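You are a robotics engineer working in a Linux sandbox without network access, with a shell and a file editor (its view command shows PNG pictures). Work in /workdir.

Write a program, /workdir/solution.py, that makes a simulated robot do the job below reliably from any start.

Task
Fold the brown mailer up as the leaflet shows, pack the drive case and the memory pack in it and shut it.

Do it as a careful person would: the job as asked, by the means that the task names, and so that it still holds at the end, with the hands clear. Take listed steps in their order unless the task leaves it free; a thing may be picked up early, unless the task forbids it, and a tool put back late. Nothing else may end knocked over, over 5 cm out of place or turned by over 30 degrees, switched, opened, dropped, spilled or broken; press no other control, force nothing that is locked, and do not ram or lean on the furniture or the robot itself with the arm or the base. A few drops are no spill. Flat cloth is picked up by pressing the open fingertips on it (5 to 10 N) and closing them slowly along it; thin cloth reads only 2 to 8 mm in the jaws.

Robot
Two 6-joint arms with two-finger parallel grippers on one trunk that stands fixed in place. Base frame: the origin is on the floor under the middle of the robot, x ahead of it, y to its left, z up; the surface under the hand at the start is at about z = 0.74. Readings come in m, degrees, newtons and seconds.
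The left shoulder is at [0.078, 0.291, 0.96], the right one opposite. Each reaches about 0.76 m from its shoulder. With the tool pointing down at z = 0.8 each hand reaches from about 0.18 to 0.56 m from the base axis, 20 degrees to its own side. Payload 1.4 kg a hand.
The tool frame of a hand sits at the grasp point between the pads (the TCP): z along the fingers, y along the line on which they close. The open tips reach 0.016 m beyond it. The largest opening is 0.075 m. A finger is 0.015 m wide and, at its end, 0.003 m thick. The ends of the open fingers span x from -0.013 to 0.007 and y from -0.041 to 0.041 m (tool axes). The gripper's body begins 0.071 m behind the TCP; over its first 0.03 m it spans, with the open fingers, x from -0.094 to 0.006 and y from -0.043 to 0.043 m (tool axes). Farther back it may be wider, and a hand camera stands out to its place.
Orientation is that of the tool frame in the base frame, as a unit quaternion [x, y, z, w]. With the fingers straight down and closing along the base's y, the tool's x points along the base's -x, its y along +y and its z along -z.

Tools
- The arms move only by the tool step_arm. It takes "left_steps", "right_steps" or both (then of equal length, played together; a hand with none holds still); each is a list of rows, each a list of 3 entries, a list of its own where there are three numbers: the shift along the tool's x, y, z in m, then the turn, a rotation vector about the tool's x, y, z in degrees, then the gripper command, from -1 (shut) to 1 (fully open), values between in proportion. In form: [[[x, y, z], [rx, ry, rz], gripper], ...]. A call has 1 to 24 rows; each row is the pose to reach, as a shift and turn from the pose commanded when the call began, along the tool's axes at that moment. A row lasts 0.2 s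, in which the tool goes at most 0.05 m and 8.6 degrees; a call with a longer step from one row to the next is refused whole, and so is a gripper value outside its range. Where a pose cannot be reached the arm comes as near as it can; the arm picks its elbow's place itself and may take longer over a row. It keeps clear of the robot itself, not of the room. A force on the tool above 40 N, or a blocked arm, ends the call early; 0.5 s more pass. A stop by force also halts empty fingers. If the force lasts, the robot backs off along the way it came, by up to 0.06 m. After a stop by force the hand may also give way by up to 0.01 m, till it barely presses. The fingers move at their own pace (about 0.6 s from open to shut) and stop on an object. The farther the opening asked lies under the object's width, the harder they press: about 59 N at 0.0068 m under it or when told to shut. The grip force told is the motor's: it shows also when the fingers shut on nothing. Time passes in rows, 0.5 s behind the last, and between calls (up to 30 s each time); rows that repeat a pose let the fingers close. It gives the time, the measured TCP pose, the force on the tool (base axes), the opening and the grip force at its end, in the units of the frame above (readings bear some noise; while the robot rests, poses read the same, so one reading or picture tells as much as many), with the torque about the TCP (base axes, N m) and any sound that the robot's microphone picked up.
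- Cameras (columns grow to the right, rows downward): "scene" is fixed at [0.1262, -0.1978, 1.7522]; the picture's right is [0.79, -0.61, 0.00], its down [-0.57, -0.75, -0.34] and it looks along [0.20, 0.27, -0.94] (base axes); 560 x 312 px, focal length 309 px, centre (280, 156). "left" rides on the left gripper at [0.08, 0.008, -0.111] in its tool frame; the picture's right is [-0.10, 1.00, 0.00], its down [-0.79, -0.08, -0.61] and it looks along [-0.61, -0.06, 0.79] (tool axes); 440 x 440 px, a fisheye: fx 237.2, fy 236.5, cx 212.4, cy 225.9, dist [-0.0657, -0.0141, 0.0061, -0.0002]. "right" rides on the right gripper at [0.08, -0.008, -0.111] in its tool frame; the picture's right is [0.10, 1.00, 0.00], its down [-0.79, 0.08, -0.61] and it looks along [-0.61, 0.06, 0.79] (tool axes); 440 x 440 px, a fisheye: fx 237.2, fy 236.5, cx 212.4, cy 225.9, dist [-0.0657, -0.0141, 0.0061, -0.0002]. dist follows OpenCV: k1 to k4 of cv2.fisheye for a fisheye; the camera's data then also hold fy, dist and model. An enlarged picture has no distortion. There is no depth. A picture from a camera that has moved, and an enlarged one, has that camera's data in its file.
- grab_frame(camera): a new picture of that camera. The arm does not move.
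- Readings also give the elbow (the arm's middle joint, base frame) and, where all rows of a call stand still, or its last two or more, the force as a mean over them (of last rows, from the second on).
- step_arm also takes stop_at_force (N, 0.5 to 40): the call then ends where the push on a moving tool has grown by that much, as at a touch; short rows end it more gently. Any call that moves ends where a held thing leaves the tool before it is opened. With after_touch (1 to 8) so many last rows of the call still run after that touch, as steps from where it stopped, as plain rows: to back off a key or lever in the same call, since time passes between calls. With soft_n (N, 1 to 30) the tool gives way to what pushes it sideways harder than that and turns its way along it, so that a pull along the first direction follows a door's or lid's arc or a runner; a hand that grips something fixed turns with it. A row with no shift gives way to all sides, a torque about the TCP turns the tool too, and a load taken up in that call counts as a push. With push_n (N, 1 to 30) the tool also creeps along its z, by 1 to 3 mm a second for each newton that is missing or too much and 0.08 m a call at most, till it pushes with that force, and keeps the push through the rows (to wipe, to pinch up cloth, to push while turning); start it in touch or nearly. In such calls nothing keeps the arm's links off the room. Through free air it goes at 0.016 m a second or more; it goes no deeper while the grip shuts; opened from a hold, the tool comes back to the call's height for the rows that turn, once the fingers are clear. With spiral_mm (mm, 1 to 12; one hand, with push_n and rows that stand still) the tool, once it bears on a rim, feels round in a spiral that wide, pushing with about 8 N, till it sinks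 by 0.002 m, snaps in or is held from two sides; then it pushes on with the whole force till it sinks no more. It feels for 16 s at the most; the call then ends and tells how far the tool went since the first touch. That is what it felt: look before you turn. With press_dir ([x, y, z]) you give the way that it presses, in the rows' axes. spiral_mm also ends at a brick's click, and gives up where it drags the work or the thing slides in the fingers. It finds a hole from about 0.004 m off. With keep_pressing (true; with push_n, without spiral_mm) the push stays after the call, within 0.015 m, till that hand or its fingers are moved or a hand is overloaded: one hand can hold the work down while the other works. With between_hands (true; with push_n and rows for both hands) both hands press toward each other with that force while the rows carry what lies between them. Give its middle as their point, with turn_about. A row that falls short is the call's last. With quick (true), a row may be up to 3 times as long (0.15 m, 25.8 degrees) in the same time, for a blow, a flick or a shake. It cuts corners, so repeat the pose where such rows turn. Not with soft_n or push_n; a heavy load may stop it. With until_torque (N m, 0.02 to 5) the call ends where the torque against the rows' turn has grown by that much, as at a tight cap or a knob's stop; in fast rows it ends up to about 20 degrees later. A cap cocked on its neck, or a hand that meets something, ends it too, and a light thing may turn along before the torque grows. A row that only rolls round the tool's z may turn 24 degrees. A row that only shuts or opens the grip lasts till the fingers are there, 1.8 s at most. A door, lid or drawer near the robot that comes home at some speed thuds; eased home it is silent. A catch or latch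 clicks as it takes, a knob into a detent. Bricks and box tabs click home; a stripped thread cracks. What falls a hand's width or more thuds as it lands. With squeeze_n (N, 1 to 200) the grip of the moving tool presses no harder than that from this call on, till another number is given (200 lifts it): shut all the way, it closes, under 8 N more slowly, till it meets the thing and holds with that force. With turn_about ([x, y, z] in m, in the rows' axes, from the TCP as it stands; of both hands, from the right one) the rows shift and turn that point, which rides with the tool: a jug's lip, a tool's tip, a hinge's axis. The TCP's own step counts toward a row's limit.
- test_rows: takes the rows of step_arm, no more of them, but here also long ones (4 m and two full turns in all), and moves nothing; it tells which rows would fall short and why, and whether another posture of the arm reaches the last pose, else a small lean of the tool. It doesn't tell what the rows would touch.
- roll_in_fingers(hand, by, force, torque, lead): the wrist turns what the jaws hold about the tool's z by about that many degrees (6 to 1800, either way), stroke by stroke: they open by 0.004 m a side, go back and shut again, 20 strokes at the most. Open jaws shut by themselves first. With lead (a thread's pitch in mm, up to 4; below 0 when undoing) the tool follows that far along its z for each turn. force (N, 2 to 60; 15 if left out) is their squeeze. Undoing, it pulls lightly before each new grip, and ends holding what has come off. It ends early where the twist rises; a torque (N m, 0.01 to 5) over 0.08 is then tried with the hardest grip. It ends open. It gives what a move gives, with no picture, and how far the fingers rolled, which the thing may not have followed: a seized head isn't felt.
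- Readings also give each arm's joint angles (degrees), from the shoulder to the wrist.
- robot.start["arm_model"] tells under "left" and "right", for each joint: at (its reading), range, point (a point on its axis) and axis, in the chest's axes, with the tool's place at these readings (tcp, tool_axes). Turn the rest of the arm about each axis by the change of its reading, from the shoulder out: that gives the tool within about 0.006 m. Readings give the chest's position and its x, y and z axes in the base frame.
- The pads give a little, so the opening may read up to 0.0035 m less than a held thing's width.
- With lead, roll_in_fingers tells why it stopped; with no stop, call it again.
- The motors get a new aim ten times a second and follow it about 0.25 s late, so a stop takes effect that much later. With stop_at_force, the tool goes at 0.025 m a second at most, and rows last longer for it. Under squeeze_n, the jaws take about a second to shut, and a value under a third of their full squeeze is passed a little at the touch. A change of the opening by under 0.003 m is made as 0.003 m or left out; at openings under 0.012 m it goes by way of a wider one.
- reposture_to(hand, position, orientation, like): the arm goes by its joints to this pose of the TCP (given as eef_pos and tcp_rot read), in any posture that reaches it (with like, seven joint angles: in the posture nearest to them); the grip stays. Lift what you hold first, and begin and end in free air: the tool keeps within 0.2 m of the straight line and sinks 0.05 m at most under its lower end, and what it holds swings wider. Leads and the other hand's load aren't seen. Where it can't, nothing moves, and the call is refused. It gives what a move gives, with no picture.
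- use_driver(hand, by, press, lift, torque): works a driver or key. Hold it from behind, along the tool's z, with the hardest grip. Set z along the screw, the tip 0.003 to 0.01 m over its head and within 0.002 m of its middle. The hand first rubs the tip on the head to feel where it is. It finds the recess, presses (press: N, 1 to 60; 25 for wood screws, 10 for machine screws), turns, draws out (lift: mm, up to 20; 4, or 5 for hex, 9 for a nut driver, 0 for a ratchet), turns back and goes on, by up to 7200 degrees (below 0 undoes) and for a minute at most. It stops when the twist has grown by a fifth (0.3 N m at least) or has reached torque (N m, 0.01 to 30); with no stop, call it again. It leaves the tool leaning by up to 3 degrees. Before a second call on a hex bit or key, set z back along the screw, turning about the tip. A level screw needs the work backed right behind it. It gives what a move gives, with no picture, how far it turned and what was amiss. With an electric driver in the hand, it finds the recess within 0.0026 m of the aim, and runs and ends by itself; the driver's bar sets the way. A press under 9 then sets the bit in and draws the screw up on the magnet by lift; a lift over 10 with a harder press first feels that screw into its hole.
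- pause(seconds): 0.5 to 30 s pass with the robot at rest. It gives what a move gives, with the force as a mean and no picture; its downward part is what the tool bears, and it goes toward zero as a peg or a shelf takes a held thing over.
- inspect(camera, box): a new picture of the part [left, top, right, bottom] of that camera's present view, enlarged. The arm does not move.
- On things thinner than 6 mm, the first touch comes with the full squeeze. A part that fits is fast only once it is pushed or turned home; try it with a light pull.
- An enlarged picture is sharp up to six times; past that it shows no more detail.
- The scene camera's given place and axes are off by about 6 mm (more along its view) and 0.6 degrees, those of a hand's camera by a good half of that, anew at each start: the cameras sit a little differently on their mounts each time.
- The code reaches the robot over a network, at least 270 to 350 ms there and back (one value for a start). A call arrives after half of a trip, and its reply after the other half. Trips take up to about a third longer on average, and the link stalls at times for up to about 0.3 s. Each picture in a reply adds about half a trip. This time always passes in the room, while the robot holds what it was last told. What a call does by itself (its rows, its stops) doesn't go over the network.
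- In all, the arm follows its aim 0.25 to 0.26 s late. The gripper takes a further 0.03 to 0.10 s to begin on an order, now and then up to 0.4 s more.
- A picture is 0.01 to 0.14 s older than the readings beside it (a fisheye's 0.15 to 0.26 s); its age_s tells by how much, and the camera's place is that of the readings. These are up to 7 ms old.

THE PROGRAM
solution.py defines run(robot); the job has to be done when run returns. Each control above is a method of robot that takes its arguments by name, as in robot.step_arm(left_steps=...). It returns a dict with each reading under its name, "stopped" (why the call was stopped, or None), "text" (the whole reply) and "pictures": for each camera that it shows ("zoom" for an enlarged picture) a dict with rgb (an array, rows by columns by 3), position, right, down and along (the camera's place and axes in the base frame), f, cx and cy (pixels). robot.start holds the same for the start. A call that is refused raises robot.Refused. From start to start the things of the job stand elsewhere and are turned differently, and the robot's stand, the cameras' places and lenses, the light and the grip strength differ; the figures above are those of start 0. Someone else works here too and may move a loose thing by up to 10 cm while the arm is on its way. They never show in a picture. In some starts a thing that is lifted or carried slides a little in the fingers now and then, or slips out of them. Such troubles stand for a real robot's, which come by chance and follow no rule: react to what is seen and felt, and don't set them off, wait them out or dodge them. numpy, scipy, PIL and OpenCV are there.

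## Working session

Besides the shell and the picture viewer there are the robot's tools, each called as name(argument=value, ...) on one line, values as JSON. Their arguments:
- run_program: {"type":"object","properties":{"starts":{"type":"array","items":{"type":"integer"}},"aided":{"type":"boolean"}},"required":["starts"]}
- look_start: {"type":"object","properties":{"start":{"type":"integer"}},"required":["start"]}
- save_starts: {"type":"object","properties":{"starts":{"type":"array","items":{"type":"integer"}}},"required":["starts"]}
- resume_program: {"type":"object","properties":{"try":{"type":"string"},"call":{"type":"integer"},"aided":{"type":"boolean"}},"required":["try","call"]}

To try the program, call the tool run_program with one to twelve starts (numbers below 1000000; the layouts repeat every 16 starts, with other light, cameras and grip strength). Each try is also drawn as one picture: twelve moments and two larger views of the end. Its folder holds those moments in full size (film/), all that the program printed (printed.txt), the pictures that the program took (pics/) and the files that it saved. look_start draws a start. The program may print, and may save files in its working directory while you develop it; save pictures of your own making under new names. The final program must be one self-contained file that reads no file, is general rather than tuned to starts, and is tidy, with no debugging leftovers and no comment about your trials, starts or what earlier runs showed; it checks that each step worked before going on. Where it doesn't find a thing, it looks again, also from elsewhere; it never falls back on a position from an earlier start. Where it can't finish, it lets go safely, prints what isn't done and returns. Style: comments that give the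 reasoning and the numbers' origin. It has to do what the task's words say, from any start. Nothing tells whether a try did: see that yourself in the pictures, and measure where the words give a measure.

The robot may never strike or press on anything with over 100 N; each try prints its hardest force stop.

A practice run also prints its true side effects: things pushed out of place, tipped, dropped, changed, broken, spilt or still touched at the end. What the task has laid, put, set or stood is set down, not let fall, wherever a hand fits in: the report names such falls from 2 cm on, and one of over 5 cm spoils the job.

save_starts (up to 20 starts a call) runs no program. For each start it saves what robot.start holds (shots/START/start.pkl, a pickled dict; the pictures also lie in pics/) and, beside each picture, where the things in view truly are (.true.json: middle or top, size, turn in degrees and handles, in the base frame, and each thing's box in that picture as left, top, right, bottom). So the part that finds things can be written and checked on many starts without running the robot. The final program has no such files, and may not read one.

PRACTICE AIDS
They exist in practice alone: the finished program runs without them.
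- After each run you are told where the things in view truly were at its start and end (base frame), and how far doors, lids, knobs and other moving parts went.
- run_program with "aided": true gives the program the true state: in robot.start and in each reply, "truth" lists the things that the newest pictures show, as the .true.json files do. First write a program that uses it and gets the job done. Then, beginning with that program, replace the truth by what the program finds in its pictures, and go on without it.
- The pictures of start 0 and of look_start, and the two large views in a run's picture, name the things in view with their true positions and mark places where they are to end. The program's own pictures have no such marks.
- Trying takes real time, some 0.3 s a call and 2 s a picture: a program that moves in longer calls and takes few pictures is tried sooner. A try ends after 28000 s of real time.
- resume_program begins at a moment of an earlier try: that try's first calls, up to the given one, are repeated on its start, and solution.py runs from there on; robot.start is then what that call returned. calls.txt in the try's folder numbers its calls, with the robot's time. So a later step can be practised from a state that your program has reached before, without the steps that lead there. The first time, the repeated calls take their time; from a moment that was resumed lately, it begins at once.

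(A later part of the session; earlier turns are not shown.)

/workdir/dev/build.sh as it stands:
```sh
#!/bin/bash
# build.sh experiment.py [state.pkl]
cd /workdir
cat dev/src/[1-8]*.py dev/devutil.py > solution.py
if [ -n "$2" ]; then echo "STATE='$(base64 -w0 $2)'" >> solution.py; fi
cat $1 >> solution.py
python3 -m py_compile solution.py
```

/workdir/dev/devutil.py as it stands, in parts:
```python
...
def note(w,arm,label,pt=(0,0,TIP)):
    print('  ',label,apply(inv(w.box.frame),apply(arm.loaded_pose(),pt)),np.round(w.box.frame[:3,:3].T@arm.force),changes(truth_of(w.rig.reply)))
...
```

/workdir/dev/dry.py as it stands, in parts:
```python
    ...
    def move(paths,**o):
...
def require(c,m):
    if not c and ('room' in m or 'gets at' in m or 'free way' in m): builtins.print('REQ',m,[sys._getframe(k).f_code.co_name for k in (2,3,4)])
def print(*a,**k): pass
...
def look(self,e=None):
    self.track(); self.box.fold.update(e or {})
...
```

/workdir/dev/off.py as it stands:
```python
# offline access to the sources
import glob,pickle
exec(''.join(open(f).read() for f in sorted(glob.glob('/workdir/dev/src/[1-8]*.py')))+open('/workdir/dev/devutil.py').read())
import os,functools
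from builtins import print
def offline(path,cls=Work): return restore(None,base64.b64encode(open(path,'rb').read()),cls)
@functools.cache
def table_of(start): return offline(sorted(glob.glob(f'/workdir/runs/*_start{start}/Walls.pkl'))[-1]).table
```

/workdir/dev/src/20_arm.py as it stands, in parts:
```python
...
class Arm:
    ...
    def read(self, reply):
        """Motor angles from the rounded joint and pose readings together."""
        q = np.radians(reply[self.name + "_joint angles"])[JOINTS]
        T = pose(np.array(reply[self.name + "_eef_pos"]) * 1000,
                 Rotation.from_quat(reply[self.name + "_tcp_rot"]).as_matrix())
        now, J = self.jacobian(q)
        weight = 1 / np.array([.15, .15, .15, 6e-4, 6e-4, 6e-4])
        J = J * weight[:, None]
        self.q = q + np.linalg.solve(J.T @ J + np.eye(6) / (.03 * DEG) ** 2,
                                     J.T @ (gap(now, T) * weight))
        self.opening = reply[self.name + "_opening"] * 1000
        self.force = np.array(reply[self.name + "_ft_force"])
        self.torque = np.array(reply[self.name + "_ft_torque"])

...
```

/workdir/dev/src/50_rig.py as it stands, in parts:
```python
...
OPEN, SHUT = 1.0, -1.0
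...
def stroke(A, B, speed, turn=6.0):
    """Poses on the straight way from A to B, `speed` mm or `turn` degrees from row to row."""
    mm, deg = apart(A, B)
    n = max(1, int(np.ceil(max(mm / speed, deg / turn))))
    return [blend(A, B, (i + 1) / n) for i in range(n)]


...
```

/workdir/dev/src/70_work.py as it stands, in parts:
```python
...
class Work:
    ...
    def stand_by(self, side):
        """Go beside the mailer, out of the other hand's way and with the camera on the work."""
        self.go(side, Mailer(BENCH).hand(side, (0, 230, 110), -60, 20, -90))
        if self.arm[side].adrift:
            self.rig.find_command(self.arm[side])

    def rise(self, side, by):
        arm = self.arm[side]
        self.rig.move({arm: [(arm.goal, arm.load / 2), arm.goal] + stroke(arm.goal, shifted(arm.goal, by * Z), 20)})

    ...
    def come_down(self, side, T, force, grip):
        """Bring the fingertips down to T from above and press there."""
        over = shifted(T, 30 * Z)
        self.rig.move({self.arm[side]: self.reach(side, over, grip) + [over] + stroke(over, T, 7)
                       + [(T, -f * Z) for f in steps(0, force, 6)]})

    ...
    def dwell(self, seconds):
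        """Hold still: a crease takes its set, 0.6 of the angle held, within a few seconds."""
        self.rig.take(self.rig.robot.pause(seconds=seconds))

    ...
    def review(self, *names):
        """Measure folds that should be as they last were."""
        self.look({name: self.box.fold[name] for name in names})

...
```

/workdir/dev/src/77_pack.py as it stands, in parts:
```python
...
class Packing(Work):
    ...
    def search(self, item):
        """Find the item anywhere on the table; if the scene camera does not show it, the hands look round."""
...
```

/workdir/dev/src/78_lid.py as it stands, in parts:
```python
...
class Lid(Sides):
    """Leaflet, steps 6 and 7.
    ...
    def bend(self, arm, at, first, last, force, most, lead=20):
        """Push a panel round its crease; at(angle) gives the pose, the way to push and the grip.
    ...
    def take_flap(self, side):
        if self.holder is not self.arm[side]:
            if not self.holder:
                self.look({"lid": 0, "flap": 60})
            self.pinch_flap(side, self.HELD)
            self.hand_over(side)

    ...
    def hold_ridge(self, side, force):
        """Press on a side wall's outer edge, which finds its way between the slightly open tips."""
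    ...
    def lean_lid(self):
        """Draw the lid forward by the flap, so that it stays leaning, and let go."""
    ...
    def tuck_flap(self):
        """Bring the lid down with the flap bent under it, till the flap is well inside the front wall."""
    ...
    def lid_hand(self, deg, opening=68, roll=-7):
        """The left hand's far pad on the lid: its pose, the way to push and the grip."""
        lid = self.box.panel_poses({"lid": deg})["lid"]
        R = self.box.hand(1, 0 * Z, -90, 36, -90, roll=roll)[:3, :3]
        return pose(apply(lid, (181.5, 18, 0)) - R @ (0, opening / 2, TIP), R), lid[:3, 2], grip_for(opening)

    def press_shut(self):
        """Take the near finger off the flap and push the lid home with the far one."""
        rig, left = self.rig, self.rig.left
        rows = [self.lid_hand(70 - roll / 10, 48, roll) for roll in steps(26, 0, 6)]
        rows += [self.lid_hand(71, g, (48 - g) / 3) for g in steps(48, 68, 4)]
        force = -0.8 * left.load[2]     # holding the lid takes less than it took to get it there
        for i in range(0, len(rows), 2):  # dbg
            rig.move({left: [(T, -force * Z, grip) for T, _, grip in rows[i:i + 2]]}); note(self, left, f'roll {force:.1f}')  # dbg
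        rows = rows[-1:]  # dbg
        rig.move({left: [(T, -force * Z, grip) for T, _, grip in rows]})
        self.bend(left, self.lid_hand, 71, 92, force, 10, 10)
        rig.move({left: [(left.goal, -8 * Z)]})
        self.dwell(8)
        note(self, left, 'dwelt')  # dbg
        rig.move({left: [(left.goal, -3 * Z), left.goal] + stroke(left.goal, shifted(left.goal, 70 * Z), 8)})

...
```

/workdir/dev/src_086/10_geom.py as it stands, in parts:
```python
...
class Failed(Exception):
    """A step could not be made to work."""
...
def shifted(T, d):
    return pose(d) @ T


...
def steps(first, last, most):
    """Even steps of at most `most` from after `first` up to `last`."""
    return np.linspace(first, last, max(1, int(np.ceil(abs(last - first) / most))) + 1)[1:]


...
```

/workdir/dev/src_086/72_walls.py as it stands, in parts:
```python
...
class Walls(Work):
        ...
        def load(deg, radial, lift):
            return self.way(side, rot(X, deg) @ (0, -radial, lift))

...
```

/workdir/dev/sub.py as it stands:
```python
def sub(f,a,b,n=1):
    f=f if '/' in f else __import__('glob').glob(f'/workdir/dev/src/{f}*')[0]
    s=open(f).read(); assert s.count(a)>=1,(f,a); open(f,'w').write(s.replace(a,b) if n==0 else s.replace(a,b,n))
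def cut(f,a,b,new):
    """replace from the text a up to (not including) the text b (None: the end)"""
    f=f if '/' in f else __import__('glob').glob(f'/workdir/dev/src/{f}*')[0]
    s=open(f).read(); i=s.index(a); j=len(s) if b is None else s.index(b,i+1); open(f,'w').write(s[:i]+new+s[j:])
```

```bash
cd /workdir; export OMP_NUM_THREADS=1
python3 - <<'E'
exec(open('dev/sub.py').read())
cut('78','    def press_shut(',None,'''    def release_flap(self):
        """Take the near finger off the flap while the far one keeps the lid down."""
        rig, left = self.rig, self.rig.left
        rows = [self.lid_hand(70 - roll / 10, 48, roll) for roll in steps(26, 0, 6)]
        rows += [self.lid_hand(71, g, (48 - g) / 3) for g in steps(48, 68, 4)]
        force = 0.8 * left.load[2] * Z      # holding the lid takes less than it took to get it there
        for i in range(0, len(rows), 2):  # dbg
            rig.move({left: [(T, force, grip) for T, _, grip in rows[i:i + 2]]}); note(self, left, f'roll {force[2]:.1f}')  # dbg
        rows = rows[-1:]  # dbg
        rig.move({left: [(T, force, grip) for T, _, grip in rows]})
        self.box.fold["lid"] = 71

    def press_lid(self):
        rig, left = self.rig, self.rig.left
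        self.bend(left, self.lid_hand, self.box.fold["lid"], 92, -left.load[2], 10, 10)
        rig.move({left: [(left.goal, -8 * Z)]})
        self.dwell(8)
        note(self, left, 'dwelt')  # dbg
        rig.move({left: [(left.goal, -3 * Z), left.goal] + stroke(left.goal, shifted(left.goal, 70 * Z), 8)})
        self.box.fold.update(lid=90, flap=90)

    def shut(self):
        box = self.box
        if self.again:
            self.look({"lid": 0.7 * box.fold["lid"], "flap": 70})
        if box.fold["lid"] < 14:
            self.take_flap(1)
            self.holder = None
        self.hold_ridge(-1, 18)
        if box.fold["lid"] < 14:
            self.lean_lid()
            box.fold.update(lid=20, flap=54)
        self.review("lid")
        require(box.fold["lid"] > 14, "the lid did not stay leaning")
        if box.fold["lid"] < 63:
            self.tuck_flap()
            self.look({"lid": 69, "flap": 115})
            require(box.fold["lid"] > 62 and box.fold["lid"] + box.fold["flap"] > 167, "the flap did not go in")
            self.release_flap()
        else:       # a free lid springs back to 55 degrees or less, so the flap is in already
            T, _, grip = self.lid_hand(box.fold["lid"])
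            self.come_down(1, T, 3, grip)
        self.press_lid()
        self.rise(-1, 40)
        for side in self.arm:
            self.stand_by(side)
        self.dwell(5)
        self.review("lid", "flap")
        require(box.fold["lid"] > 84, "the lid does not stay shut")


''')
E
cat > dev/x4.py <<'E'
tuck_really,press_really=Lid.tuck_flap,Lid.press_lid
def mode(w):
    t={t['name']:t for t in w.rig.robot.start['truth']}['brown mailer']['centre']
    return {k:v for k,v in MODES.items()}.get(min(LAYOUTS,key=lambda k:np.hypot(*np.subtract(t[:2],LAYOUTS[k]))))
def tuck(w):
    if w.again or mode(w)!='B': return tuck_really(w)
    w.come_down(1,w.lid_hand(25,0,-15)[0],1,SHUT); w.bend(w.rig.left,lambda a:w.lid_hand(a,0,-15),25,88,3,9,15); w.dwell(8); w.rise(1,90); w.box.fold['lid']=80
    raise Failed('sabotage B')
def press(w):
    if w.again or mode(w)!='A': return press_really(w)
    raise Failed('sabotage A')
Lid.tuck_flap,Lid.press_lid=tuck,press
MODES={7:'B',14:'A'}
E
python3 - >> dev/x4.py <<'E'
import json,glob
L={}
for s in range(16):
    for f in glob.glob(f'/workdir/shots/{s}/pics/*.true.json'):
        d=json.load(open(f))
        for t in (d['things'] if isinstance(d,dict) else d):
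            if t['name']=='brown mailer': L[s]=t['centre'][:2]
print('LAYOUTS=',L)
E
tail -1 dev/x4.py; dev/build.sh dev/x4.py; python3 dev/dry.py 7 14
```

```text
LAYOUTS= {0: [0.354, 0.054], 1: [0.447, -0.158], 2: [0.499, -0.13], 3: [0.383, -0.011], 4: [0.452, -0.068], 5: [0.444, -0.136], 6: [0.401, -0.096], 7: [0.348, -0.015], 8: [0.458, -0.07], 9: [0.341, -0.098], 10: [0.337, 0.064], 11: [0.366, -0.089], 12: [0.459, -0.015], 13: [0.335, 0.01], 14: [0.34, -0.059], 15: [0.358, -0.137]}
7 345 mem->[ 320. -296.  250.] dri->[308. 292. -10.] {'fold_wing/r/miss': -1}
14 335 mem->[ 332. -380.   10.] {'fold_wing/r/miss': -1}
```

run_program(starts=[103,110,108,111,114,117], aided=true)

```text
start 103: the program ran to its end; ended at 1054 s after 549 calls; force stops 0; side effects: none; picture: runs/093_start103/film.png
truly, at the start (base frame, m): brown mailer middle [0.348, -0.015, 0.741], turned -97.0 degrees; drive case middle [0.354, 0.273, 0.748], turned 0.0 degrees; brown mailer inside top [0.352, -0.016, 0.743], turned -97.0 degrees; memory pack middle [0.382, -0.293, 0.748], turned -162.0 degrees; brown mailer left inner wall middle [0.373, 0.174, 0.741], turned to 0.0 degrees (shut 90.0, open 0.0); brown mailer left wall top middle [0.369, 0.142, 0.741], turned to 0.0 degrees (shut 90.0, open 0.0); brown mailer right wall top middle [0.328, -0.172, 0.741], turned to 0.0 degrees (shut 90.0, open 0.0); brown mailer right outer wall middle [0.332, -0.138, 0.741], turned to -0.0 degrees (shut 90.0, open 0.0); brown mailer right inner wall middle [0.323, -0.205, 0.741], turned to 0.0 degrees (shut 90.0, open 0.0); brown mailer right back ear middle [0.416, -0.139, 0.741], turned to 0.0 degrees (shut 90.0, open 0.0); brown mailer left outer wall middle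 [0.364, 0.108, 0.741], turned to -0.0 degrees (shut 90.0, open 0.0); brown mailer left front ear middle [0.28, 0.109, 0.741], turned to -0.0 degrees (shut 90.0, open 0.0); brown mailer right front ear middle [0.251, -0.117, 0.741], turned to -0.0 degrees (shut 90.0, open 0.0); brown mailer left back ear middle [0.445, 0.087, 0.741], turned to 0.0 degrees (shut 90.0, open 0.0); brown mailer right lid wing middle [0.501, -0.14, 0.741], turned to 0.0 degrees (shut 90.0, open 0.0); brown mailer back wall middle [0.432, -0.026, 0.741], turned to -0.0 degrees (shut 90.0, open 0.0)
truly, at the end (base frame, m): brown mailer middle [0.493, 0.015, 0.741], turned -124.0 degrees; brown mailer right wall top middle [0.442, -0.06, 0.802], turned to 91.8 degrees (shut 90.0, open 0.0); brown mailer left front ear middle [0.518, 0.107, 0.771], turned to 89.5 degrees (shut 90.0, open 0.0); brown mailer right lid wing middle [0.445, -0.052, 0.817], turned to 88.6 degrees (shut 90.0, open 0.0); brown mailer right outer wall middle [0.441, -0.062, 0.772], turned to 89.5 degrees (shut 90.0, open 0.0); brown mailer tuck flap middle [0.448, 0.045, 0.855], turned to 61.6 degrees (shut 90.0, open 0.0); brown mailer left lid wing middle [0.538, 0.085, 0.817], turned to 88.2 degrees (shut 90.0, open 0.0); brown mailer left wall top middle [0.543, 0.09, 0.802], turned to 91.0 degrees (shut 90.0, open 0.0); brown mailer left outer wall middle [0.545, 0.093, 0.772], turned to 89.5 degrees (shut 90.0, open 0.0); brown mailer left inner wall middle [0.541, 0.087, 0.772], turned to 88.3 degrees (shut 90.0, open 0.0); brown mailer front wall middle [0.448, 0.045, 0.772], turned to 90.2 degrees (shut 90.0, open 0.0); brown mailer lid middle [0.503, 0.008, 0.834], turned to 52.7 degrees (shut 90.0, open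 0.0); brown mailer back wall middle [0.538, -0.015, 0.772], turned to 90.0 degrees (shut 90.0, open 0.0); mailer leaflet middle [0.733, 0.055, 0.873], turned -85.0 degrees
truly, parts that move: brown mailer left inner wall turns from 90 (shut) to 0 (open) degrees: 0 at the start, 0 to 110.4 on the way, 88.3 at the end; brown mailer left wall top turns from 90 (shut) to 0 (open) degrees: 0 at the start, 0 to 98.1 on the way, 91 at the end; brown mailer right wall top turns from 90 (shut) to 0 (open) degrees: 0 at the start, 0 to 99.8 on the way, 91.8 at the end; brown mailer right outer wall turns from 90 (shut) to 0 (open) degrees: -0 at the start, -0 to 90.5 on the way, 89.5 at the end; brown mailer right inner wall turns from 90 (shut) to 0 (open) degrees: 0 at the start, 0 to 110.4 on the way, 87.5 at the end; brown mailer right back ear turns from 90 (shut) to 0 (open) degrees: 0 at the start, -24.9 to 144.9 on the way, 89.5 at the end; brown mailer left outer wall turns from 90 (shut) to 0 (open) degrees: -0 at the start, -0.1 to 90.4 on the way, 89.5 at the end; brown mailer left front ear turns from 90 (shut) to 0 (open) degrees: -0 at the start, -25.3 to 143.7 on the way, 89.5 at the end
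Trouble in shutting the lid: sabotage B.
Trouble in shutting the lid: the flap did not go in.
Trouble in shutting the lid: the flap did not go in.
Trouble in shutting the lid: the flap did not go in.
Not done: shutting the lid.

start 110: the program ran to its end; ended at 552 s after 317 calls; force stops 1, the hardest at 40 N; side effects: none; picture: runs/093_start110/film.png
truly, at the start (base frame, m): brown mailer middle [0.34, -0.059, 0.741], turned -136.0 degrees; drive case middle [0.331, 0.363, 0.748], turned 44.0 degrees; brown mailer inside top [0.343, -0.061, 0.743], turned -136.0 degrees; memory pack middle [0.355, -0.35, 0.748], turned 66.0 degrees; brown mailer right back ear middle [0.316, -0.197, 0.741], turned to 0.0 degrees (shut 90.0, open 0.0); brown mailer left front ear middle [0.365, 0.08, 0.741], turned to -0.0 degrees (shut 90.0, open 0.0); brown mailer right lid wing middle [0.381, -0.252, 0.741], turned to 0.0 degrees (shut 90.0, open 0.0); brown mailer back wall middle [0.399, -0.12, 0.741], turned to -0.0 degrees (shut 90.0, open 0.0); brown mailer right outer wall middle [0.251, -0.145, 0.741], turned to -0.0 degrees (shut 90.0, open 0.0); brown mailer front wall middle [0.282, 0.002, 0.741], turned to 0.0 degrees (shut 90.0, open 0.0); brown mailer lid middle [0.456, -0.179, 0.741], turned to -0.0 degrees (shut 90.0, open 0.0); brown mailer right wall top middle [0.227, -0.168, 0.741], turned to 0.0 degrees (shut 90.0, open 0.0); brown mailer right inner wall middle [0.203, -0.191, 0.741], turned to 0.0 degrees (shut 90.0, open 0.0); brown mailer left outer wall middle [0.43, 0.027, 0.741], turned to -0.0 degrees (shut 90.0, open 0.0); brown mailer left wall top middle [0.454, 0.051, 0.741], turned to 0.0 degrees (shut 90.0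, open 0.0); brown mailer left inner wall middle [0.478, 0.074, 0.741], turned to 0.0 degrees (shut 90.0, open 0.0)
truly, at the end (base frame, m): brown mailer middle [0.316, -0.036, 0.748], turned -123.0 degrees; drive case middle [0.331, 0.363, 0.748], turned 44.0 degrees; brown mailer inside top [0.319, -0.038, 0.749], turned -123.0 degrees; memory pack middle [0.345, -0.379, 0.748], turned 10.0 degrees; brown mailer right lid wing middle [0.401, -0.214, 0.742], turned to 0.1 degrees (shut 90.0, open 0.0); brown mailer right back ear middle [0.324, -0.177, 0.742], turned to 0.1 degrees (shut 90.0, open 0.0); brown mailer left inner wall middle [0.419, 0.124, 0.755], turned to 9.0 degrees (shut 90.0, open 0.0); brown mailer lid middle [0.457, -0.126, 0.742], turned to -0.4 degrees (shut 90.0, open 0.0); brown mailer tuck flap middle [0.523, -0.169, 0.742], turned to 0.8 degrees (shut 90.0, open 0.0); brown mailer left wall top middle [0.401, 0.097, 0.749], turned to 3.9 degrees (shut 90.0, open 0.0); brown mailer left front ear middle [0.312, 0.101, 0.772], turned to 0.7 degrees (shut 90.0, open 0.0); brown mailer back wall middle [0.387, -0.082, 0.742], turned to 7.3 degrees (shut 90.0, open 0.0); brown mailer left outer wall middle [0.383, 0.068, 0.748], turned to 0.0 degrees (shut 90.0, open 0.0); brown mailer right wall top middle [0.231, -0.169, 0.748], turned to -0.2 degrees (shut 90.0, open 0.0); brown mailer right outer wall middle [0.249, -0.141, 0.748], turned to 0.1 degrees (shut 90.0, open 0.0); brown mailer right inner wall middle [0.213, -0.197, 0.748], turned to -0.1 degrees (shut 90.0, open 0.0)
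truly, parts that move: brown mailer right back ear turns from 90 (shut) to 0 (open) degrees: 0 at the start, 0 to 0.1 on the way, 0.1 at the end; brown mailer left front ear turns from 90 (shut) to 0 (open) degrees: -0 at the start, -2.3 to 1.2 on the way, 0.7 at the end; brown mailer right lid wing turns from 90 (shut) to 0 (open) degrees: 0 at the start, 0 to 0.1 on the way, 0.1 at the end; brown mailer back wall turns from 90 (shut) to 0 (open) degrees: -0 at the start, -0.1 to 24.1 on the way, 7.3 at the end; brown mailer right outer wall turns from 90 (shut) to 0 (open) degrees: -0 at the start, -0 to 1.1 on the way, 0.1 at the end; brown mailer front wall turns from 90 (shut) to 0 (open) degrees: 0 at the start, 0 to 65.4 on the way, 27.6 at the end; brown mailer lid turns from 90 (shut) to 0 (open) degrees: -0 at the start, -0.4 to 11.9 on the way, -0.4 at the end; brown mailer right wall top turns from 90 (shut) to 0 (open) degrees: 0 at the start, -0.2 to 0 on the way, -0.2 at the end
Trouble in creasing the front and back wall: the back crease did not give.
Trouble in creasing the front and back wall: the mailer could not be slid into place.
Trouble in creasing the front and back wall: the mailer could not be slid into place.
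Trouble in creasing the front and back wall: left hand out of reach, approached as far as the arm can: row 7 (row 7: joint 4 at its end (1 is at the shoulder); short by 0.006 m and 4.0 degrees).
Not done: creasing the front and back wall, standing the front wall up, standing the back wall up, folding the left ears in, closing the left side, folding the right ears in, closing the right side, pressing the sides home, packing the memory pack, packing the drive case, folding the flap, folding the left wing, folding the right wing, shutting the lid.

start 108: the program ran to its end; ended at 955 s after 497 calls; force stops 0; side effects: none; picture: runs/093_start108/film.png
truly, at the start (base frame, m): brown mailer middle [0.459, -0.015, 0.741], turned -79.0 degrees; drive case middle [0.56, 0.254, 0.748], turned -172.0 degrees; brown mailer inside top [0.462, -0.014, 0.743], turned -79.0 degrees; memory pack middle [0.519, -0.3, 0.748], turned -61.0 degrees; brown mailer left inner wall middle [0.422, 0.173, 0.741], turned to 0.0 degrees (shut 90.0, open 0.0); brown mailer right inner wall middle [0.495, -0.202, 0.741], turned to 0.0 degrees (shut 90.0, open 0.0); brown mailer right front ear middle [0.398, -0.142, 0.741], turned to -0.0 degrees (shut 90.0, open 0.0); brown mailer left wall top middle [0.429, 0.14, 0.741], turned to 0.0 degrees (shut 90.0, open 0.0); brown mailer right wall top middle [0.488, -0.17, 0.741], turned to 0.0 degrees (shut 90.0, open 0.0)
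truly, at the end (base frame, m): brown mailer left wall top middle [0.431, 0.086, 0.802], turned to 93.0 degrees (shut 90.0, open 0.0); brown mailer right wall top middle [0.433, -0.094, 0.802], turned to 91.7 degrees (shut 90.0, open 0.0); brown mailer left outer wall middle [0.431, 0.089, 0.772], turned to 89.6 degrees (shut 90.0, open 0.0); brown mailer right outer wall middle [0.433, -0.098, 0.772], turned to 89.5 degrees (shut 90.0, open 0.0); brown mailer left inner wall middle [0.431, 0.082, 0.772], turned to 86.3 degrees (shut 90.0, open 0.0); brown mailer left lid wing middle [0.432, 0.078, 0.778], turned to 89.0 degrees (shut 90.0, open 0.0); brown mailer right inner wall middle [0.433, -0.091, 0.772], turned to 87.7 degrees (shut 90.0, open 0.0); brown mailer right lid wing middle [0.433, -0.087, 0.778], turned to 89.0 degrees (shut 90.0, open 0.0); brown mailer lid middle [0.432, -0.004, 0.8], turned to 91.3 degrees (shut 90.0, open 0.0); brown mailer back wall middle [0.485, -0.004, 0.772], turned to 91.2 degrees (shut 90.0, open 0.0); brown mailer tuck flap middle [0.38, -0.005, 0.771], turned to 88.3 degrees (shut 90.0, open 0.0); brown mailer front wall middle [0.377, -0.005, 0.772], turned to 89.2 degrees (shut 90.0, open 0.0)
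truly, parts that move: brown mailer left inner wall turns from 90 (shut) to 0 (open) degrees: 0 at the start, 0 to 109.5 on the way, 86.3 at the end; brown mailer right inner wall turns from 90 (shut) to 0 (open) degrees: 0 at the start, 0 to 104.8 on the way, 87.7 at the end; brown mailer right front ear turns from 90 (shut) to 0 (open) degrees: -0 at the start, -25.6 to 142.1 on the way, 89.5 at the end; brown mailer left wall top turns from 90 (shut) to 0 (open) degrees: 0 at the start, 0 to 99.1 on the way, 93 at the end; brown mailer right wall top turns from 90 (shut) to 0 (open) degrees: 0 at the start, 0 to 99.3 on the way, 91.7 at the end; brown mailer right outer wall turns from 90 (shut) to 0 (open) degrees: -0 at the start, -0 to 90.4 on the way, 89.5 at the end; brown mailer left front ear turns from 90 (shut) to 0 (open) degrees: -0 at the start, -25.6 to 143.8 on the way, 89.5 at the end; brown mailer left outer wall turns from 90 (shut) to 0 (open) degrees: -0 at the start, -0.1 to 90.5 on the way, 89.6 at the end
The mailer is folded, packed and shut.

start 111: the program ran to its end; ended at 991 s after 509 calls; force stops 1, the hardest at 43 N; side effects: memory pack broken; picture: runs/093_start111/film.png
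truly, at the start (base frame, m): brown mailer middle [0.358, -0.137, 0.741], turned -48.0 degrees; drive case middle [0.315, 0.313, 0.748], turned -173.0 degrees; brown mailer inside top [0.361, -0.135, 0.743], turned -48.0 degrees; memory pack middle [0.293, -0.359, 0.748], turned 133.0 degrees; brown mailer left inner wall middle [0.23, 0.005, 0.741], turned to 0.0 degrees (shut 90.0, open 0.0); brown mailer left wall top middle [0.252, -0.02, 0.741], turned to 0.0 degrees (shut 90.0, open 0.0); brown mailer front wall middle [0.295, -0.193, 0.741], turned to 0.0 degrees (shut 90.0, open 0.0); brown mailer left outer wall middle [0.275, -0.045, 0.741], turned to -0.0 degrees (shut 90.0, open 0.0); brown mailer right front ear middle [0.372, -0.277, 0.741], turned to -0.0 degrees (shut 90.0, open 0.0); brown mailer left back ear middle [0.344, 0.003, 0.741], turned to 0.0 degrees (shut 90.0, open 0.0); brown mailer right outer wall middle [0.44, -0.23, 0.741], turned to -0.0 degrees (shut 90.0, open 0.0); brown mailer left front ear middle [0.22, -0.108, 0.741], turned to -0.0 degrees (shut 90.0, open 0.0); brown mailer right wall top middle [0.463, -0.255, 0.741], turned to 0.0 degrees (shut 90.0, open 0.0); brown mailer left lid wing middle [0.413, 0.052, 0.741], turned to 0.0 degrees (shut 90.0, open 0.0); brown mailer right inner wall middle [0.485, -0.28, 0.741], turned to 0.0 degrees (shut 90.0, open 0.0); brown mailer back wall middle [0.421, -0.081, 0.741], turned to -0.0 degrees (shut 90.0, open 0.0)
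truly, at the end (base frame, m): brown mailer middle [0.424, 0.004, 0.741], turned -89.0 degrees; drive case middle [0.266, 0.335, 0.748], turned 169.0 degrees; brown mailer inside top [0.428, 0.004, 0.743], turned -89.0 degrees; memory pack middle [0.289, -0.356, 0.748], turned 133.0 degrees; brown mailer left lid wing middle [0.477, 0.109, 0.855], turned to 1.4 degrees (shut 90.0, open 0.0); brown mailer right lid wing middle [0.48, -0.1, 0.855], turned to 0.1 degrees (shut 90.0, open 0.0); brown mailer right wall top middle [0.425, -0.087, 0.802], turned to 91.5 degrees (shut 90.0, open 0.0); brown mailer left wall top middle [0.423, 0.094, 0.802], turned to 92.8 degrees (shut 90.0, open 0.0); brown mailer right outer wall middle [0.425, -0.09, 0.772], turned to 89.5 degrees (shut 90.0, open 0.0); brown mailer left outer wall middle [0.423, 0.097, 0.772], turned to 89.6 degrees (shut 90.0, open 0.0); brown mailer right inner wall middle [0.425, -0.083, 0.772], turned to 87.9 degrees (shut 90.0, open 0.0); brown mailer left inner wall middle [0.423, 0.09, 0.772], turned to 86.5 degrees (shut 90.0, open 0.0); brown mailer lid middle [0.479, 0.004, 0.855], turned to 1.1 degrees (shut 90.0, open 0.0); brown mailer tuck flap middle [0.478, 0.004, 0.934], turned to 1.1 degrees (shut 90.0, open 0.0); brown mailer front wall middle [0.37, 0.003, 0.772], turned to 90.3 degrees (shut 90.0, open 0.0); brown mailer back wall middle [0.478, 0.004, 0.772], turned to 89.1 degrees (shut 90.0, open 0.0)
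truly, parts that move: brown mailer left inner wall turns from 90 (shut) to 0 (open) degrees: 0 at the start, 0 to 109.3 on the way, 86.5 at the end; brown mailer left wall top turns from 90 (shut) to 0 (open) degrees: 0 at the start, 0 to 98.7 on the way, 92.8 at the end; brown mailer front wall turns from 90 (shut) to 0 (open) degrees: 0 at the start, 0 to 145.2 on the way, 90.3 at the end; brown mailer left outer wall turns from 90 (shut) to 0 (open) degrees: -0 at the start, -0.1 to 90.4 on the way, 89.6 at the end; brown mailer right front ear turns from 90 (shut) to 0 (open) degrees: -0 at the start, -24.6 to 143.6 on the way, 89.5 at the end; brown mailer left back ear turns from 90 (shut) to 0 (open) degrees: 0 at the start, -24.2 to 143.3 on the way, 89.5 at the end; brown mailer right outer wall turns from 90 (shut) to 0 (open) degrees: -0 at the start, -0 to 90.4 on the way, 89.5 at the end; brown mailer left front ear turns from 90 (shut) to 0 (open) degrees: -0 at the start, -24.6 to 142.6 on the way, 89.5 at the end
Trouble in creasing the front and back wall: the back crease did not give.
Trouble in creasing the front and back wall: left hand out of reach, approached as far as the arm can: row 7 (row 7: joint 4 at its end (1 is at the shoulder); short by 0.005 m and 3.0 degrees).
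Trouble in packing the memory pack: right hand out of reach, approached as far as the arm can: row 1 (row 1: the arm would meet the robot's body; short by 0.004 m and 0.0 degrees).
Trouble in packing the memory pack: the right hand has no free way.
Trouble in packing the memory pack: right hand out of reach, approached as far as the arm can: row 1 (row 1: the arm would meet the robot's body; short by 0.005 m and 1.0 degrees).
Trouble in packing the memory pack: right hand out of reach, approached as far as the arm can: row 1 (row 1: the arm would meet the robot's body; short by 0.006 m and 1.0 degrees).
Not done: packing the memory pack, packing the drive case, folding the flap, folding the left wing, folding the right wing, shutting the lid.

start 114: the program ran to its end; ended at 1036 s after 510 calls; force stops 0; side effects: none; picture: runs/093_start114/film.png
truly, at the start (base frame, m): brown mailer middle [0.499, -0.13, 0.741], turned 33.0 degrees; drive case middle [0.515, 0.312, 0.748], turned -113.0 degrees; brown mailer inside top [0.497, -0.127, 0.743], turned 33.0 degrees; memory pack middle [0.518, -0.355, 0.748], turned -94.0 degrees; brown mailer tuck flap middle [0.363, 0.076, 0.741], turned to -0.0 degrees (shut 90.0, open 0.0); brown mailer lid middle [0.407, 0.01, 0.741], turned to -0.0 degrees (shut 90.0, open 0.0); brown mailer left lid wing middle [0.32, -0.048, 0.741], turned to 0.0 degrees (shut 90.0, open 0.0); brown mailer right lid wing middle [0.494, 0.068, 0.741], turned to 0.0 degrees (shut 90.0, open 0.0); brown mailer back wall middle [0.452, -0.059, 0.741], turned to -0.0 degrees (shut 90.0, open 0.0); brown mailer left back ear middle [0.358, -0.123, 0.741], turned to 0.0 degrees (shut 90.0, open 0.0); brown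 mailer right back ear middle [0.548, 0.002, 0.741], turned to 0.0 degrees (shut 90.0, open 0.0); brown mailer left outer wall middle [0.396, -0.198, 0.741], turned to -0.0 degrees (shut 90.0, open 0.0); brown mailer right outer wall middle [0.603, -0.062, 0.741], turned to -0.0 degrees (shut 90.0, open 0.0); brown mailer left inner wall middle [0.34, -0.235, 0.741], turned to 0.0 degrees (shut 90.0, open 0.0); brown mailer left wall top middle [0.367, -0.217, 0.741], turned to 0.0 degrees (shut 90.0, open 0.0); brown mailer left front ear middle [0.45, -0.262, 0.741], turned to -0.0 degrees (shut 90.0, open 0.0)
truly, at the end (base frame, m): brown mailer middle [0.434, -0.008, 0.741], turned -90.0 degrees; brown mailer right wall top middle [0.434, -0.098, 0.803], turned to 90.4 degrees (shut 90.0, open 0.0); brown mailer left wall top middle [0.434, 0.082, 0.803], turned to 86.1 degrees (shut 90.0, open 0.0); brown mailer right outer wall middle [0.434, -0.102, 0.772], turned to 89.5 degrees (shut 90.0, open 0.0); brown mailer right inner wall middle [0.434, -0.095, 0.772], turned to 88.9 degrees (shut 90.0, open 0.0); brown mailer right lid wing middle [0.435, -0.091, 0.778], turned to 89.0 degrees (shut 90.0, open 0.0); brown mailer left outer wall middle [0.434, 0.085, 0.772], turned to 89.6 degrees (shut 90.0, open 0.0); brown mailer left inner wall middle [0.434, 0.078, 0.773], turned to 93.2 degrees (shut 90.0, open 0.0); brown mailer left lid wing middle [0.435, 0.074, 0.778], turned to 89.0 degrees (shut 90.0, open 0.0); brown mailer lid middle [0.434, -0.008, 0.8], turned to 91.3 degrees (shut 90.0, open 0.0); brown mailer tuck flap middle [0.383, -0.008, 0.771], turned to 88.3 degrees (shut 90.0, open 0.0); brown mailer front wall middle [0.38, -0.008, 0.772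], turned to 89.2 degrees (shut 90.0, open 0.0); brown mailer back wall middle [0.487, -0.008, 0.772], turned to 91.2 degrees (shut 90.0, open 0.0)
truly, parts that move: brown mailer tuck flap turns from 90 (shut) to 0 (open) degrees: -0 at the start, -1.7 to 122.2 on the way, 88.3 at the end; brown mailer lid turns from 90 (shut) to 0 (open) degrees: -0 at the start, -1.4 to 91.3 on the way, 91.3 at the end; brown mailer left lid wing turns from 90 (shut) to 0 (open) degrees: 0 at the start, 0 to 148.8 on the way, 89 at the end; brown mailer right lid wing turns from 90 (shut) to 0 (open) degrees: 0 at the start, 0 to 148.2 on the way, 89 at the end; brown mailer back wall turns from 90 (shut) to 0 (open) degrees: -0 at the start, -0.1 to 146.5 on the way, 91.2 at the end; brown mailer left back ear turns from 90 (shut) to 0 (open) degrees: 0 at the start, -24.5 to 138.2 on the way, 89.5 at the end; brown mailer right back ear turns from 90 (shut) to 0 (open) degrees: 0 at the start, -24.5 to 144.1 on the way, 89.5 at the end; brown mailer left outer wall turns from 90 (shut) to 0 (open) degrees: -0 at the start, -0.1 to 90.4 on the way, 89.6 at the end
The mailer is folded, packed and shut.

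start 117: the program ran to its end; ended at 801 s after 429 calls; force stops 0; side effects: none; picture: runs/093_start117/film.png
truly, at the start (base frame, m): brown mailer middle [0.444, -0.136, 0.741], turned -117.0 degrees; drive case middle [0.498, 0.332, 0.748], turned -114.0 degrees; brown mailer inside top [0.448, -0.137, 0.743], turned -117.0 degrees; memory pack middle [0.502, -0.405, 0.748], turned 39.0 degrees; brown mailer left front ear middle [0.423, 0.004, 0.741], turned to -0.0 degrees (shut 90.0, open 0.0); brown mailer front wall middle [0.369, -0.097, 0.741], turned to 0.0 degrees (shut 90.0, open 0.0); brown mailer left wall top middle [0.517, 0.004, 0.741], turned to 0.0 degrees (shut 90.0, open 0.0); brown mailer left outer wall middle [0.501, -0.026, 0.741], turned to -0.0 degrees (shut 90.0, open 0.0); brown mailer left inner wall middle [0.532, 0.034, 0.741], turned to 0.0 degrees (shut 90.0, open 0.0); brown mailer right front ear middle [0.318, -0.198, 0.741], turned to -0.0 degrees (shut 90.0, open 0.0); brown mailer right inner wall middle [0.356, -0.305, 0.741], turned to 0.0 degrees (shut 90.0, open 0.0); brown mailer left back ear middle [0.57, -0.073, 0.741], turned to 0.0 degrees (shut 90.0, open 0.0); brown mailer right wall top middle [0.371, -0.276, 0.741], turned to 0.0 degrees (shut 90.0, open 0.0); brown mailer back wall middle [0.519, -0.175, 0.741], turned to -0.0 degrees (shut 90.0, open 0.0); brown mailer right outer wall middle [0.387, -0.246, 0.741], turned to -0.0 degrees (shut 90.0, open 0.0); brown mailer right back ear middle [0.465, -0.275, 0.741], turned to 0.0 degrees (shut 90.0, open 0.0)
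truly, at the end (base frame, m): brown mailer middle [0.433, -0.006, 0.741], turned -90.0 degrees; drive case middle [0.5, 0.36, 0.748], turned 170.0 degrees; brown mailer inside top [0.437, -0.006, 0.743], turned -90.0 degrees; memory pack middle [0.502, -0.405, 0.748], turned 39.0 degrees; brown mailer right inner wall middle [0.432, -0.198, 0.743], turned to 0.8 degrees (shut 90.0, open 0.0); brown mailer left wall top middle [0.433, 0.125, 0.793], turned to 38.0 degrees (shut 90.0, open 0.0); brown mailer right wall top middle [0.432, -0.164, 0.742], turned to 0.7 degrees (shut 90.0, open 0.0); brown mailer right lid wing middle [0.496, -0.111, 0.855], turned to 0.0 degrees (shut 90.0, open 0.0); brown mailer left inner wall middle [0.433, 0.096, 0.806], turned to 72.1 degrees (shut 90.0, open 0.0); brown mailer left lid wing middle [0.496, 0.098, 0.855], turned to 1.5 degrees (shut 90.0, open 0.0); brown mailer left outer wall middle [0.433, 0.106, 0.766], turned to 51.9 degrees (shut 90.0, open 0.0); brown mailer right front ear middle [0.373, -0.12, 0.77], turned to -9.9 degrees (shut 90.0, open 0.0); brown mailer right outer wall middle [0.433, -0.13, 0.742], turned to 0.2 degrees (shut 90.0, open 0.0); brown mailer right back ear middle [0.493, -0.12, 0.77], turned to -10.2 degrees (shut 90.0, open 0.0); brown mailer left front ear middle [0.4, 0.086, 0.772], turned to 84.7 degrees (shut 90.0, open 0.0); brown mailer lid middle [0.496, -0.006, 0.855], turned to 1.0 degrees (shut 90.0, open 0.0)
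truly, parts that move: brown mailer left front ear turns from 90 (shut) to 0 (open) degrees: -0 at the start, -23.3 to 144.5 on the way, 84.7 at the end; brown mailer front wall turns from 90 (shut) to 0 (open) degrees: 0 at the start, 0 to 144.8 on the way, 86.5 at the end; brown mailer left wall top turns from 90 (shut) to 0 (open) degrees: 0 at the start, 0 to 69.3 on the way, 38 at the end; brown mailer left outer wall turns from 90 (shut) to 0 (open) degrees: -0 at the start, -0.1 to 90.4 on the way, 51.9 at the end; brown mailer left inner wall turns from 90 (shut) to 0 (open) degrees: 0 at the start, 0 to 120.4 on the way, 72.1 at the end; brown mailer right front ear turns from 90 (shut) to 0 (open) degrees: -0 at the start, -23.3 to -0 on the way, -9.9 at the end; brown mailer right inner wall turns from 90 (shut) to 0 (open) degrees: 0 at the start, 0 to 1.1 on the way, 0.8 at the end; brown mailer left back ear turns from 90 (shut) to 0 (open) degrees: 0 at the start, -23.9 to 140.3 on the way, 82.4 at the end
Trouble in closing the left side: the tabs did not click.
Trouble in closing the left side: the tabs did not click.
Trouble in closing the left side: the tabs did not click.
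Trouble in closing the left side: the tabs did not click.
Not done: closing the left side, folding the right ears in, closing the right side, pressing the sides home, packing the memory pack, packing the drive case, folding the flap, folding the left wing, folding the right wing, shutting the lid.
```

```bash
cd /workdir; sed -n '/--- crease/,$p' runs/093_start110/out.txt | cut -c1-190 | head -42; echo; sed -n '/--- crease/,/--- stand_front/p' runs/093_start111/out.txt | cut -c1-190
```

```text
--- crease t=114 call 65
L1 Job.slide+6 [334.9  -8.3 -37. ] err [-2.1 -0.2 -0.1]  q 0.91 | 
L2 Job.slide+6 [337.4  -2.6 -34.7] err [-2.1 -0.4  0.2]  q 0.93 | 
L3 Job.crease+9 [339.7  -1.1 -34.7] err [0.1 1.2 0.1]  q 0.92 | 
   top [  2.3 203.   42.8] [2. 6. 2.] topL=17 innerL=26
L4 Job.crease+14 [338.7  -1.1 -34.7] err [-0.7  1.2  0.1] innerL:11(+2) q 0.89 | topL=4 innerL=9
L5 Job.crease+20 [337.6  -1.5 -32.1] err [ 1.3 -2.8 -0.1] floor:10(+1) innerL:6(-4) q 0.83 | back=2
   80 [ 11.2 -49.3 278.3] [ 0. -0.  1.] front=65 back=10 lid=6
L6 Job.crease+24 [333.   -4.2 -35. ] err [-1.6 -3.  -0.1] floor:12(+3) front:23(-3) q 0.71 | front=27 back=3 lid=1
   65 [157.6 -56.9 152.4] [ 3. -0. -1.] back=24 lid=12
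L7 Job.crease+30 [326.7   1.6 -37.8] err [-0.5 -1.7 -0.1] front:33(+6) back:1(-7) q 0.7 | back=8 lid=-0
Trouble in creasing the front and back wall: the back crease did not give.
  TROUBLE at ['crease'] call 118
L8 Job.review+2 [328.2   1.7 -38. ] err [ 1.2 -1.7 -0.3] front:35 back:0(-7) innerL:10(+1) q 0.69 | 
L9 Job.slide+6 [329.7   0.3 -37.4] err [ 1.5 -2.1 -0.4]  q 0.67 | 
L10 Job.slide+6 [329.9   0.8 -37.2] err [ 0.9 -1.3 -0.3]  q 0.63 | 
L11 Job.slide+6 [331.2   0.1 -37. ] err [ 1.8 -2.1 -0.2]  q 0.67 | 
L12 Job.slide+6 [331.3  -0.  -36.9] err [ 1.6 -2.  -0.3]  q 0.67 | 
L13 Job.slide+6 [332.   -0.2 -36.7] err [ 1.8 -1.7 -0.4]  q 0.67 | 
L14 Job.slide+6 [332.4  -0.1 -36.6] err [ 1.8 -1.8 -0.5]  q 0.67 | 
L15 Job.slide+6 [332.6   0.  -36.5] err [ 1.6 -1.7 -0.5]  q 0.68 | 
L16 Job.slide+6 [332.5   0.3 -36.5] err [ 1.5 -1.7 -0.4]  q 0.69 | 
L17 Job.slide+6 [333.1   0.1 -36.4] err [ 1.5 -1.9 -0.5]  q 0.69 | 
L18 Job.slide+6 [333.3  -0.2 -36.2] err [ 1.7 -1.9 -0.4]  q 0.69 | 
L19 Job.slide+6 [333.6   0.4 -36.1] err [ 1.3 -1.4 -0.2]  q 0.7 | 
L20 Job.slide+6 [334.7  -0.5 -35.8] err [ 1.8 -1.8 -0.5]  q 0.68 | 
Trouble in creasing the front and back wall: the mailer could not be slid into place.
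  TROUBLE at ['crease'] call 199
L21 Job.review+2 [333.8  -1.4 -35.7] err [ 0.9 -2.8 -0.5] front:35 back:0(-8) innerL:9(+0) q 0.71 | 
L22 Job.slide+6 [335.5  -0.5 -35.6] err [ 1.9 -1.9 -0.5]  q 0.68 | 
L23 Job.slide+6 [336.5  -1.  -35.5] err [ 2.3 -2.4 -0.4]  q 0.68 | 
L24 Job.slide+6 [336.7  -0.7 -35.3] err [ 2.1 -1.6 -0.3]  q 0.68 | 
L25 Job.slide+6 [337.   -1.  -35.3] err [ 2.3 -2.4 -0.4]  q 0.67 | 
L26 Job.slide+6 [336.7  -0.4 -35.2] err [ 1.7 -2.1 -0.4]  q 0.68 | 
L27 Job.slide+6 [337.   -0.7 -35.2] err [ 2.  -2.4 -0.4]  q 0.68 | 
L28 Job.slide+6 [337.3  -0.5 -35.2] err [ 2.3 -2.2 -0.4]  q 0.67 | 
L29 Job.slide+6 [336.8  -0.4 -35.1] err [ 1.8 -2.2 -0.4]  q 0.68 | 
L30 Job.slide+6 [335.9   0.9 -34.8] err [ 0.9 -0.9 -0. ]  q 0.62 | 
L31 Job.slide+6 [337.6  -0.4 -35.1] err [ 2.1 -2.1 -0.1]  q 0.63 | 
L32 Job.slide+6 [337.3  -0.2 -35. ] err [ 1.5 -2.1 -0.1]  q 0.69 | 
L33 Job.slide+6 [337.4  -0.2 -35. ] err [ 1.4 -2.2 -0.2]  q 0.69 | 
Trouble in creasing the front and back wall: the mailer could not be slid into place.

--- crease t=100 call 58
L1 Job.slide+6 [311.9 -45.9   8.2] err [-1.7  0.3  0.2]  q 0.94 | 
L2 Job.slide+6 [319.9  -6.6 -20.3] err [-2.2 -0.2 -0.1]  q 0.94 | 
L3 Job.slide+6 [324.8  -2.6 -28.5] err [-1.8 -0.2 -0.1]  q 0.96 | 
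L4 Job.slide+6 [327.4  -2.  -32.3] err [-2.  -0.4 -0.1]  q 0.96 | 
L5 Job.slide+6 [331.3  -0.6 -34.3] err [-2.1 -0.6  0.1]  q 0.96 | 
L6 Job.crease+9 [332.7   1.6 -34.5] err [-0.8  1.6 -0.1]  q 0.93 | 
   top [  0.7 200.3  44.8] [0. 6. 2.] topL=18 innerL=29
L7 Job.crease+14 [331.9   0.8 -34.5] err [-1.6  0.8 -0.1] innerL:13(+2) q 0.92 | topL=5 innerL=11
L8 Job.crease+20 [334.3   2.1 -32.9] err [ 0.9 -2.2  0.3] floor:11(+2) innerL:8(-3) q 0.85 | 
   80 [  9.1 -47.1 279. ] [ 0. -1.  1.] front=68 back=7 lid=6
L9 Job.crease+24 [332.6   4.6 -35. ] err [1.6 0.9 0.2] floor:12(+0) front:26(-0) q 0.83 | front=27 back=0 lid=1
   65 [156.2 -54.6 152.3] [ 2. -0. -2.] back=25 lid=12
L10 Job.crease+30 [321.3  10.6 -37.2] err [-1.2 -2.   0.1] front:33(+6) back:1(-7) q 0.73 | back=8 lid=-0
Trouble in creasing the front and back wall: the back crease did not give.
  TROUBLE at ['crease'] call 130
L11 Job.review+2 [322.5  10.6 -37.4] err [ 0.2 -2.  -0.1] front:34 back:0(-8) innerL:12(+1) q 0.74 | 
L12 Job.slide+6 [325.8   7.3 -37.1] err [ 0.7 -2.7 -0. ]  q 0.69 | 
L13 Job.slide+6 [326.5   5.2 -36.6] err [ 0.6 -2.8 -0.1]  q 0.69 | 
L14 Job.crease+9 [324.5   9.7 -36.6] err [-1.   1.5 -0.1]  q 0.51 | 
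stopped: left hand out of reach, approached as far as the arm can: row 7 (row 7: joint 4 at its end (1 is at the shoulder); short by 0.005 m and 3.0 degrees)
Trouble in creasing the front and back wall: left hand out of reach, approached as far as the arm can: row 7 (row 7: joint 4 at its end (1 is at the shoulder); short by 0.005 m and 3.0 degre
  TROUBLE at ['crease', 'pinch_side', 'move'] call 157
adrift left [-0.3  0.8  0.2 -0.2 -0.6  0.4] [ 0.2  0.8 -0.5  0.4  0.5  0.2]
adrift right [ 1.7  3.2  2.   2.4 11.4  1.7] [ 0.3  0.9 -0.6  0.4  0.4  0.6]
L15 Job.review+2 [295.  -41.3 -34.7] err [ 0.2 -1.7 -0.2] front:34 back:0(-8) innerL:11(+1) q 0.73 | 
L16 Job.slide+6 [323.7  -6.8 -36.5] err [ 0.7 -1.4 -0.3]  q 0.62 | 
L17 Job.slide+6 [329.   -3.  -36.2] err [ 2.6 -2.2 -0.3]  q 0.65 | 
L18 Job.crease+9 [326.    1.9 -35.6] err [-0.1  2.7 -0.2]  q 0.54 | 
L19 Job.crease+20 [322.7   5.9 -33.3] err [-0.4 -1.5 -0.1] floor:12(+5) innerL:5(-6) q 0.77 | 
   80 [  7.3 -47.4 285.2] [ 2. -0. -1.] front=59 back=26 lid=9 outerL=5
L20 Job.crease+24 [325.3   5.4 -33.4] err [ 0.6 -0.5  0.5] floor:14(+5) front:32(+5) q 0.78 | front=27 back=11 lid=1 outerL=1
   65 [141.4 -48.6 157.4] [ 1.  0. -1.] back=59 lid=10
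L21 Job.crease+30 [324.3   3.  -33.1] err [-1.6 -2.4  0.2] front:25(-2) back:28(+0) q 0.86 | back=28 lid=1
--- stand_front t=416 call 216
```

```bash
cd /workdir; cat > dev/lg.py <<'E'
# lg.py rundir pattern [L|R] [max]: compact view of logged calls
import sys,re
d,pat=sys.argv[1:3]; side={'L':'left','R':'right'}[(sys.argv[3:4] or 'L')[0]]; n=int((sys.argv[4:5] or [40])[0])
for blk in open(f'/workdir/runs/{d}/log.txt').read().split('\n#'):
    h=blk.split('\n')[0]
    if re.search(pat,h) and 'eef_pos' in blk and n>0:
        n-=1; g=lambda k:(re.search(side+'_'+k+r': (.*)',blk) or [0,''])[1].replace(',','')
        names=re.findall(r"'(\w+)'",h)
        extra=[l[:150] for l in blk.split('\n') if re.search('stopped|reach|heard|blocked',l) and l is not h and not l.startswith(h[:8])]
        print(h.split()[0],'>'.join(names[2:4]),re.findall(r"(l|r)\w+_steps', (\d+)",h),g('eef_pos'),g('ft_force'),g('joint angles'),g('opening'),*extra)
E
for r in 089_start110 093_start110; do python3 dev/lg.py $r "crease_(back|front)" L 12; echo; done
```

```text
105 come_down>hold_floor [('l', '24')] [0.3017 0.1106 0.7506] [-2.3 3.1 27.9] [32.7 22.7 0.0 139.6 4.5 65.6 -84.7] 0.0
106 crease_front>crease [('r', '18')] [0.3021 0.1109 0.7514] [-4.4 4.7 31.1] [32.7 22.4 0.0 139.6 4.5 65.7 -84.7] 0.0
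108 crease_front>crease [('r', '12')] [0.3026 0.1108 0.75] [-2.7 1.4 25.0] [32.7 22.8 0.0 139.7 4.0 65.8 -84.7] 0.0
109 crease_front>crease [('l', '15')] [0.3212 0.096 0.8207] [0.4 0.7 -1.1] [32.7 12.4 0.0 131.0 21.6 65.0 -84.8] 0.0
113 come_down>hold_floor [('l', '13')] [0.3375 0.0203 0.7572] [-2.3 2.6 19.9] [40.3 38.3 0.0 107.3 27.4 64.3 -78.7] 0.0
114 crease_back>crease [('r', '12')] [0.3379 0.0201 0.7572] [0.4 1.7 20.4] [40.3 38.3 0.0 107.3 27.3 64.3 -78.6] 0.0
116 crease_back>crease [('r', '7')] [0.3382 0.0201 0.7571] [-1.4 1.4 19.5] [40.3 38.3 0.0 107.3 27.3 64.3 -78.6] 0.0
117 crease_back>crease [('r', '6')] [0.3382 0.0201 0.7571] [-1.2 1.0 18.4] [40.3 38.3 0.0 107.3 27.3 64.3 -78.6] 0.0

101 come_down>hold_floor [('l', '24')] [0.3018 0.1073 0.7515] [-1.6 1.4 24.1] [33.2 22.6 0.0 139.6 3.9 65.6 -84.4] 0.0
102 crease_front>crease [('r', '18')] [0.302 0.1077 0.752] [-3.8 3.4 28.0] [33.2 22.5 0.0 139.6 4.1 65.8 -84.3] 0.0
104 crease_front>crease [('r', '12')] [0.3078 0.1014 0.7577] [0.2 -0.1 2.6] [33.2 21.7 0.0 139.5 2.8 65.0 -84.4] 0.0
105 crease_front>crease [('l', '15')] [0.3539 0.0711 0.8721] [-1.2 -0.3 -1.6] [31.5 5.8 0.0 131.0 14.6 61.2 -85.0] 0.0
109 come_down>hold_floor [('l', '13')] [0.3518 0.0017 0.7835] [1.4 -0.8 0.0] [41.4 35.0 0.0 106.2 27.0 64.9 -83.4] 0.0
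110 crease_back>crease [('r', '12')] [0.3514 0.0025 0.7832] [0.7 1.4 3.3] [41.4 35.0 0.0 106.2 27.2 65.2 -83.4] 0.0
112 crease_back>crease [('r', '7')] [0.3514 0.0027 0.7832] [0.2 0.3 1.8] [41.4 35.0 0.0 106.2 27.3 65.2 -83.4] 0.0
113 crease_back>crease [('r', '6')] [0.3514 0.0026 0.7832] [0.9 0.1 0.9] [41.4 35.0 0.0 106.2 27.3 65.2 -83.4] 0.0
```

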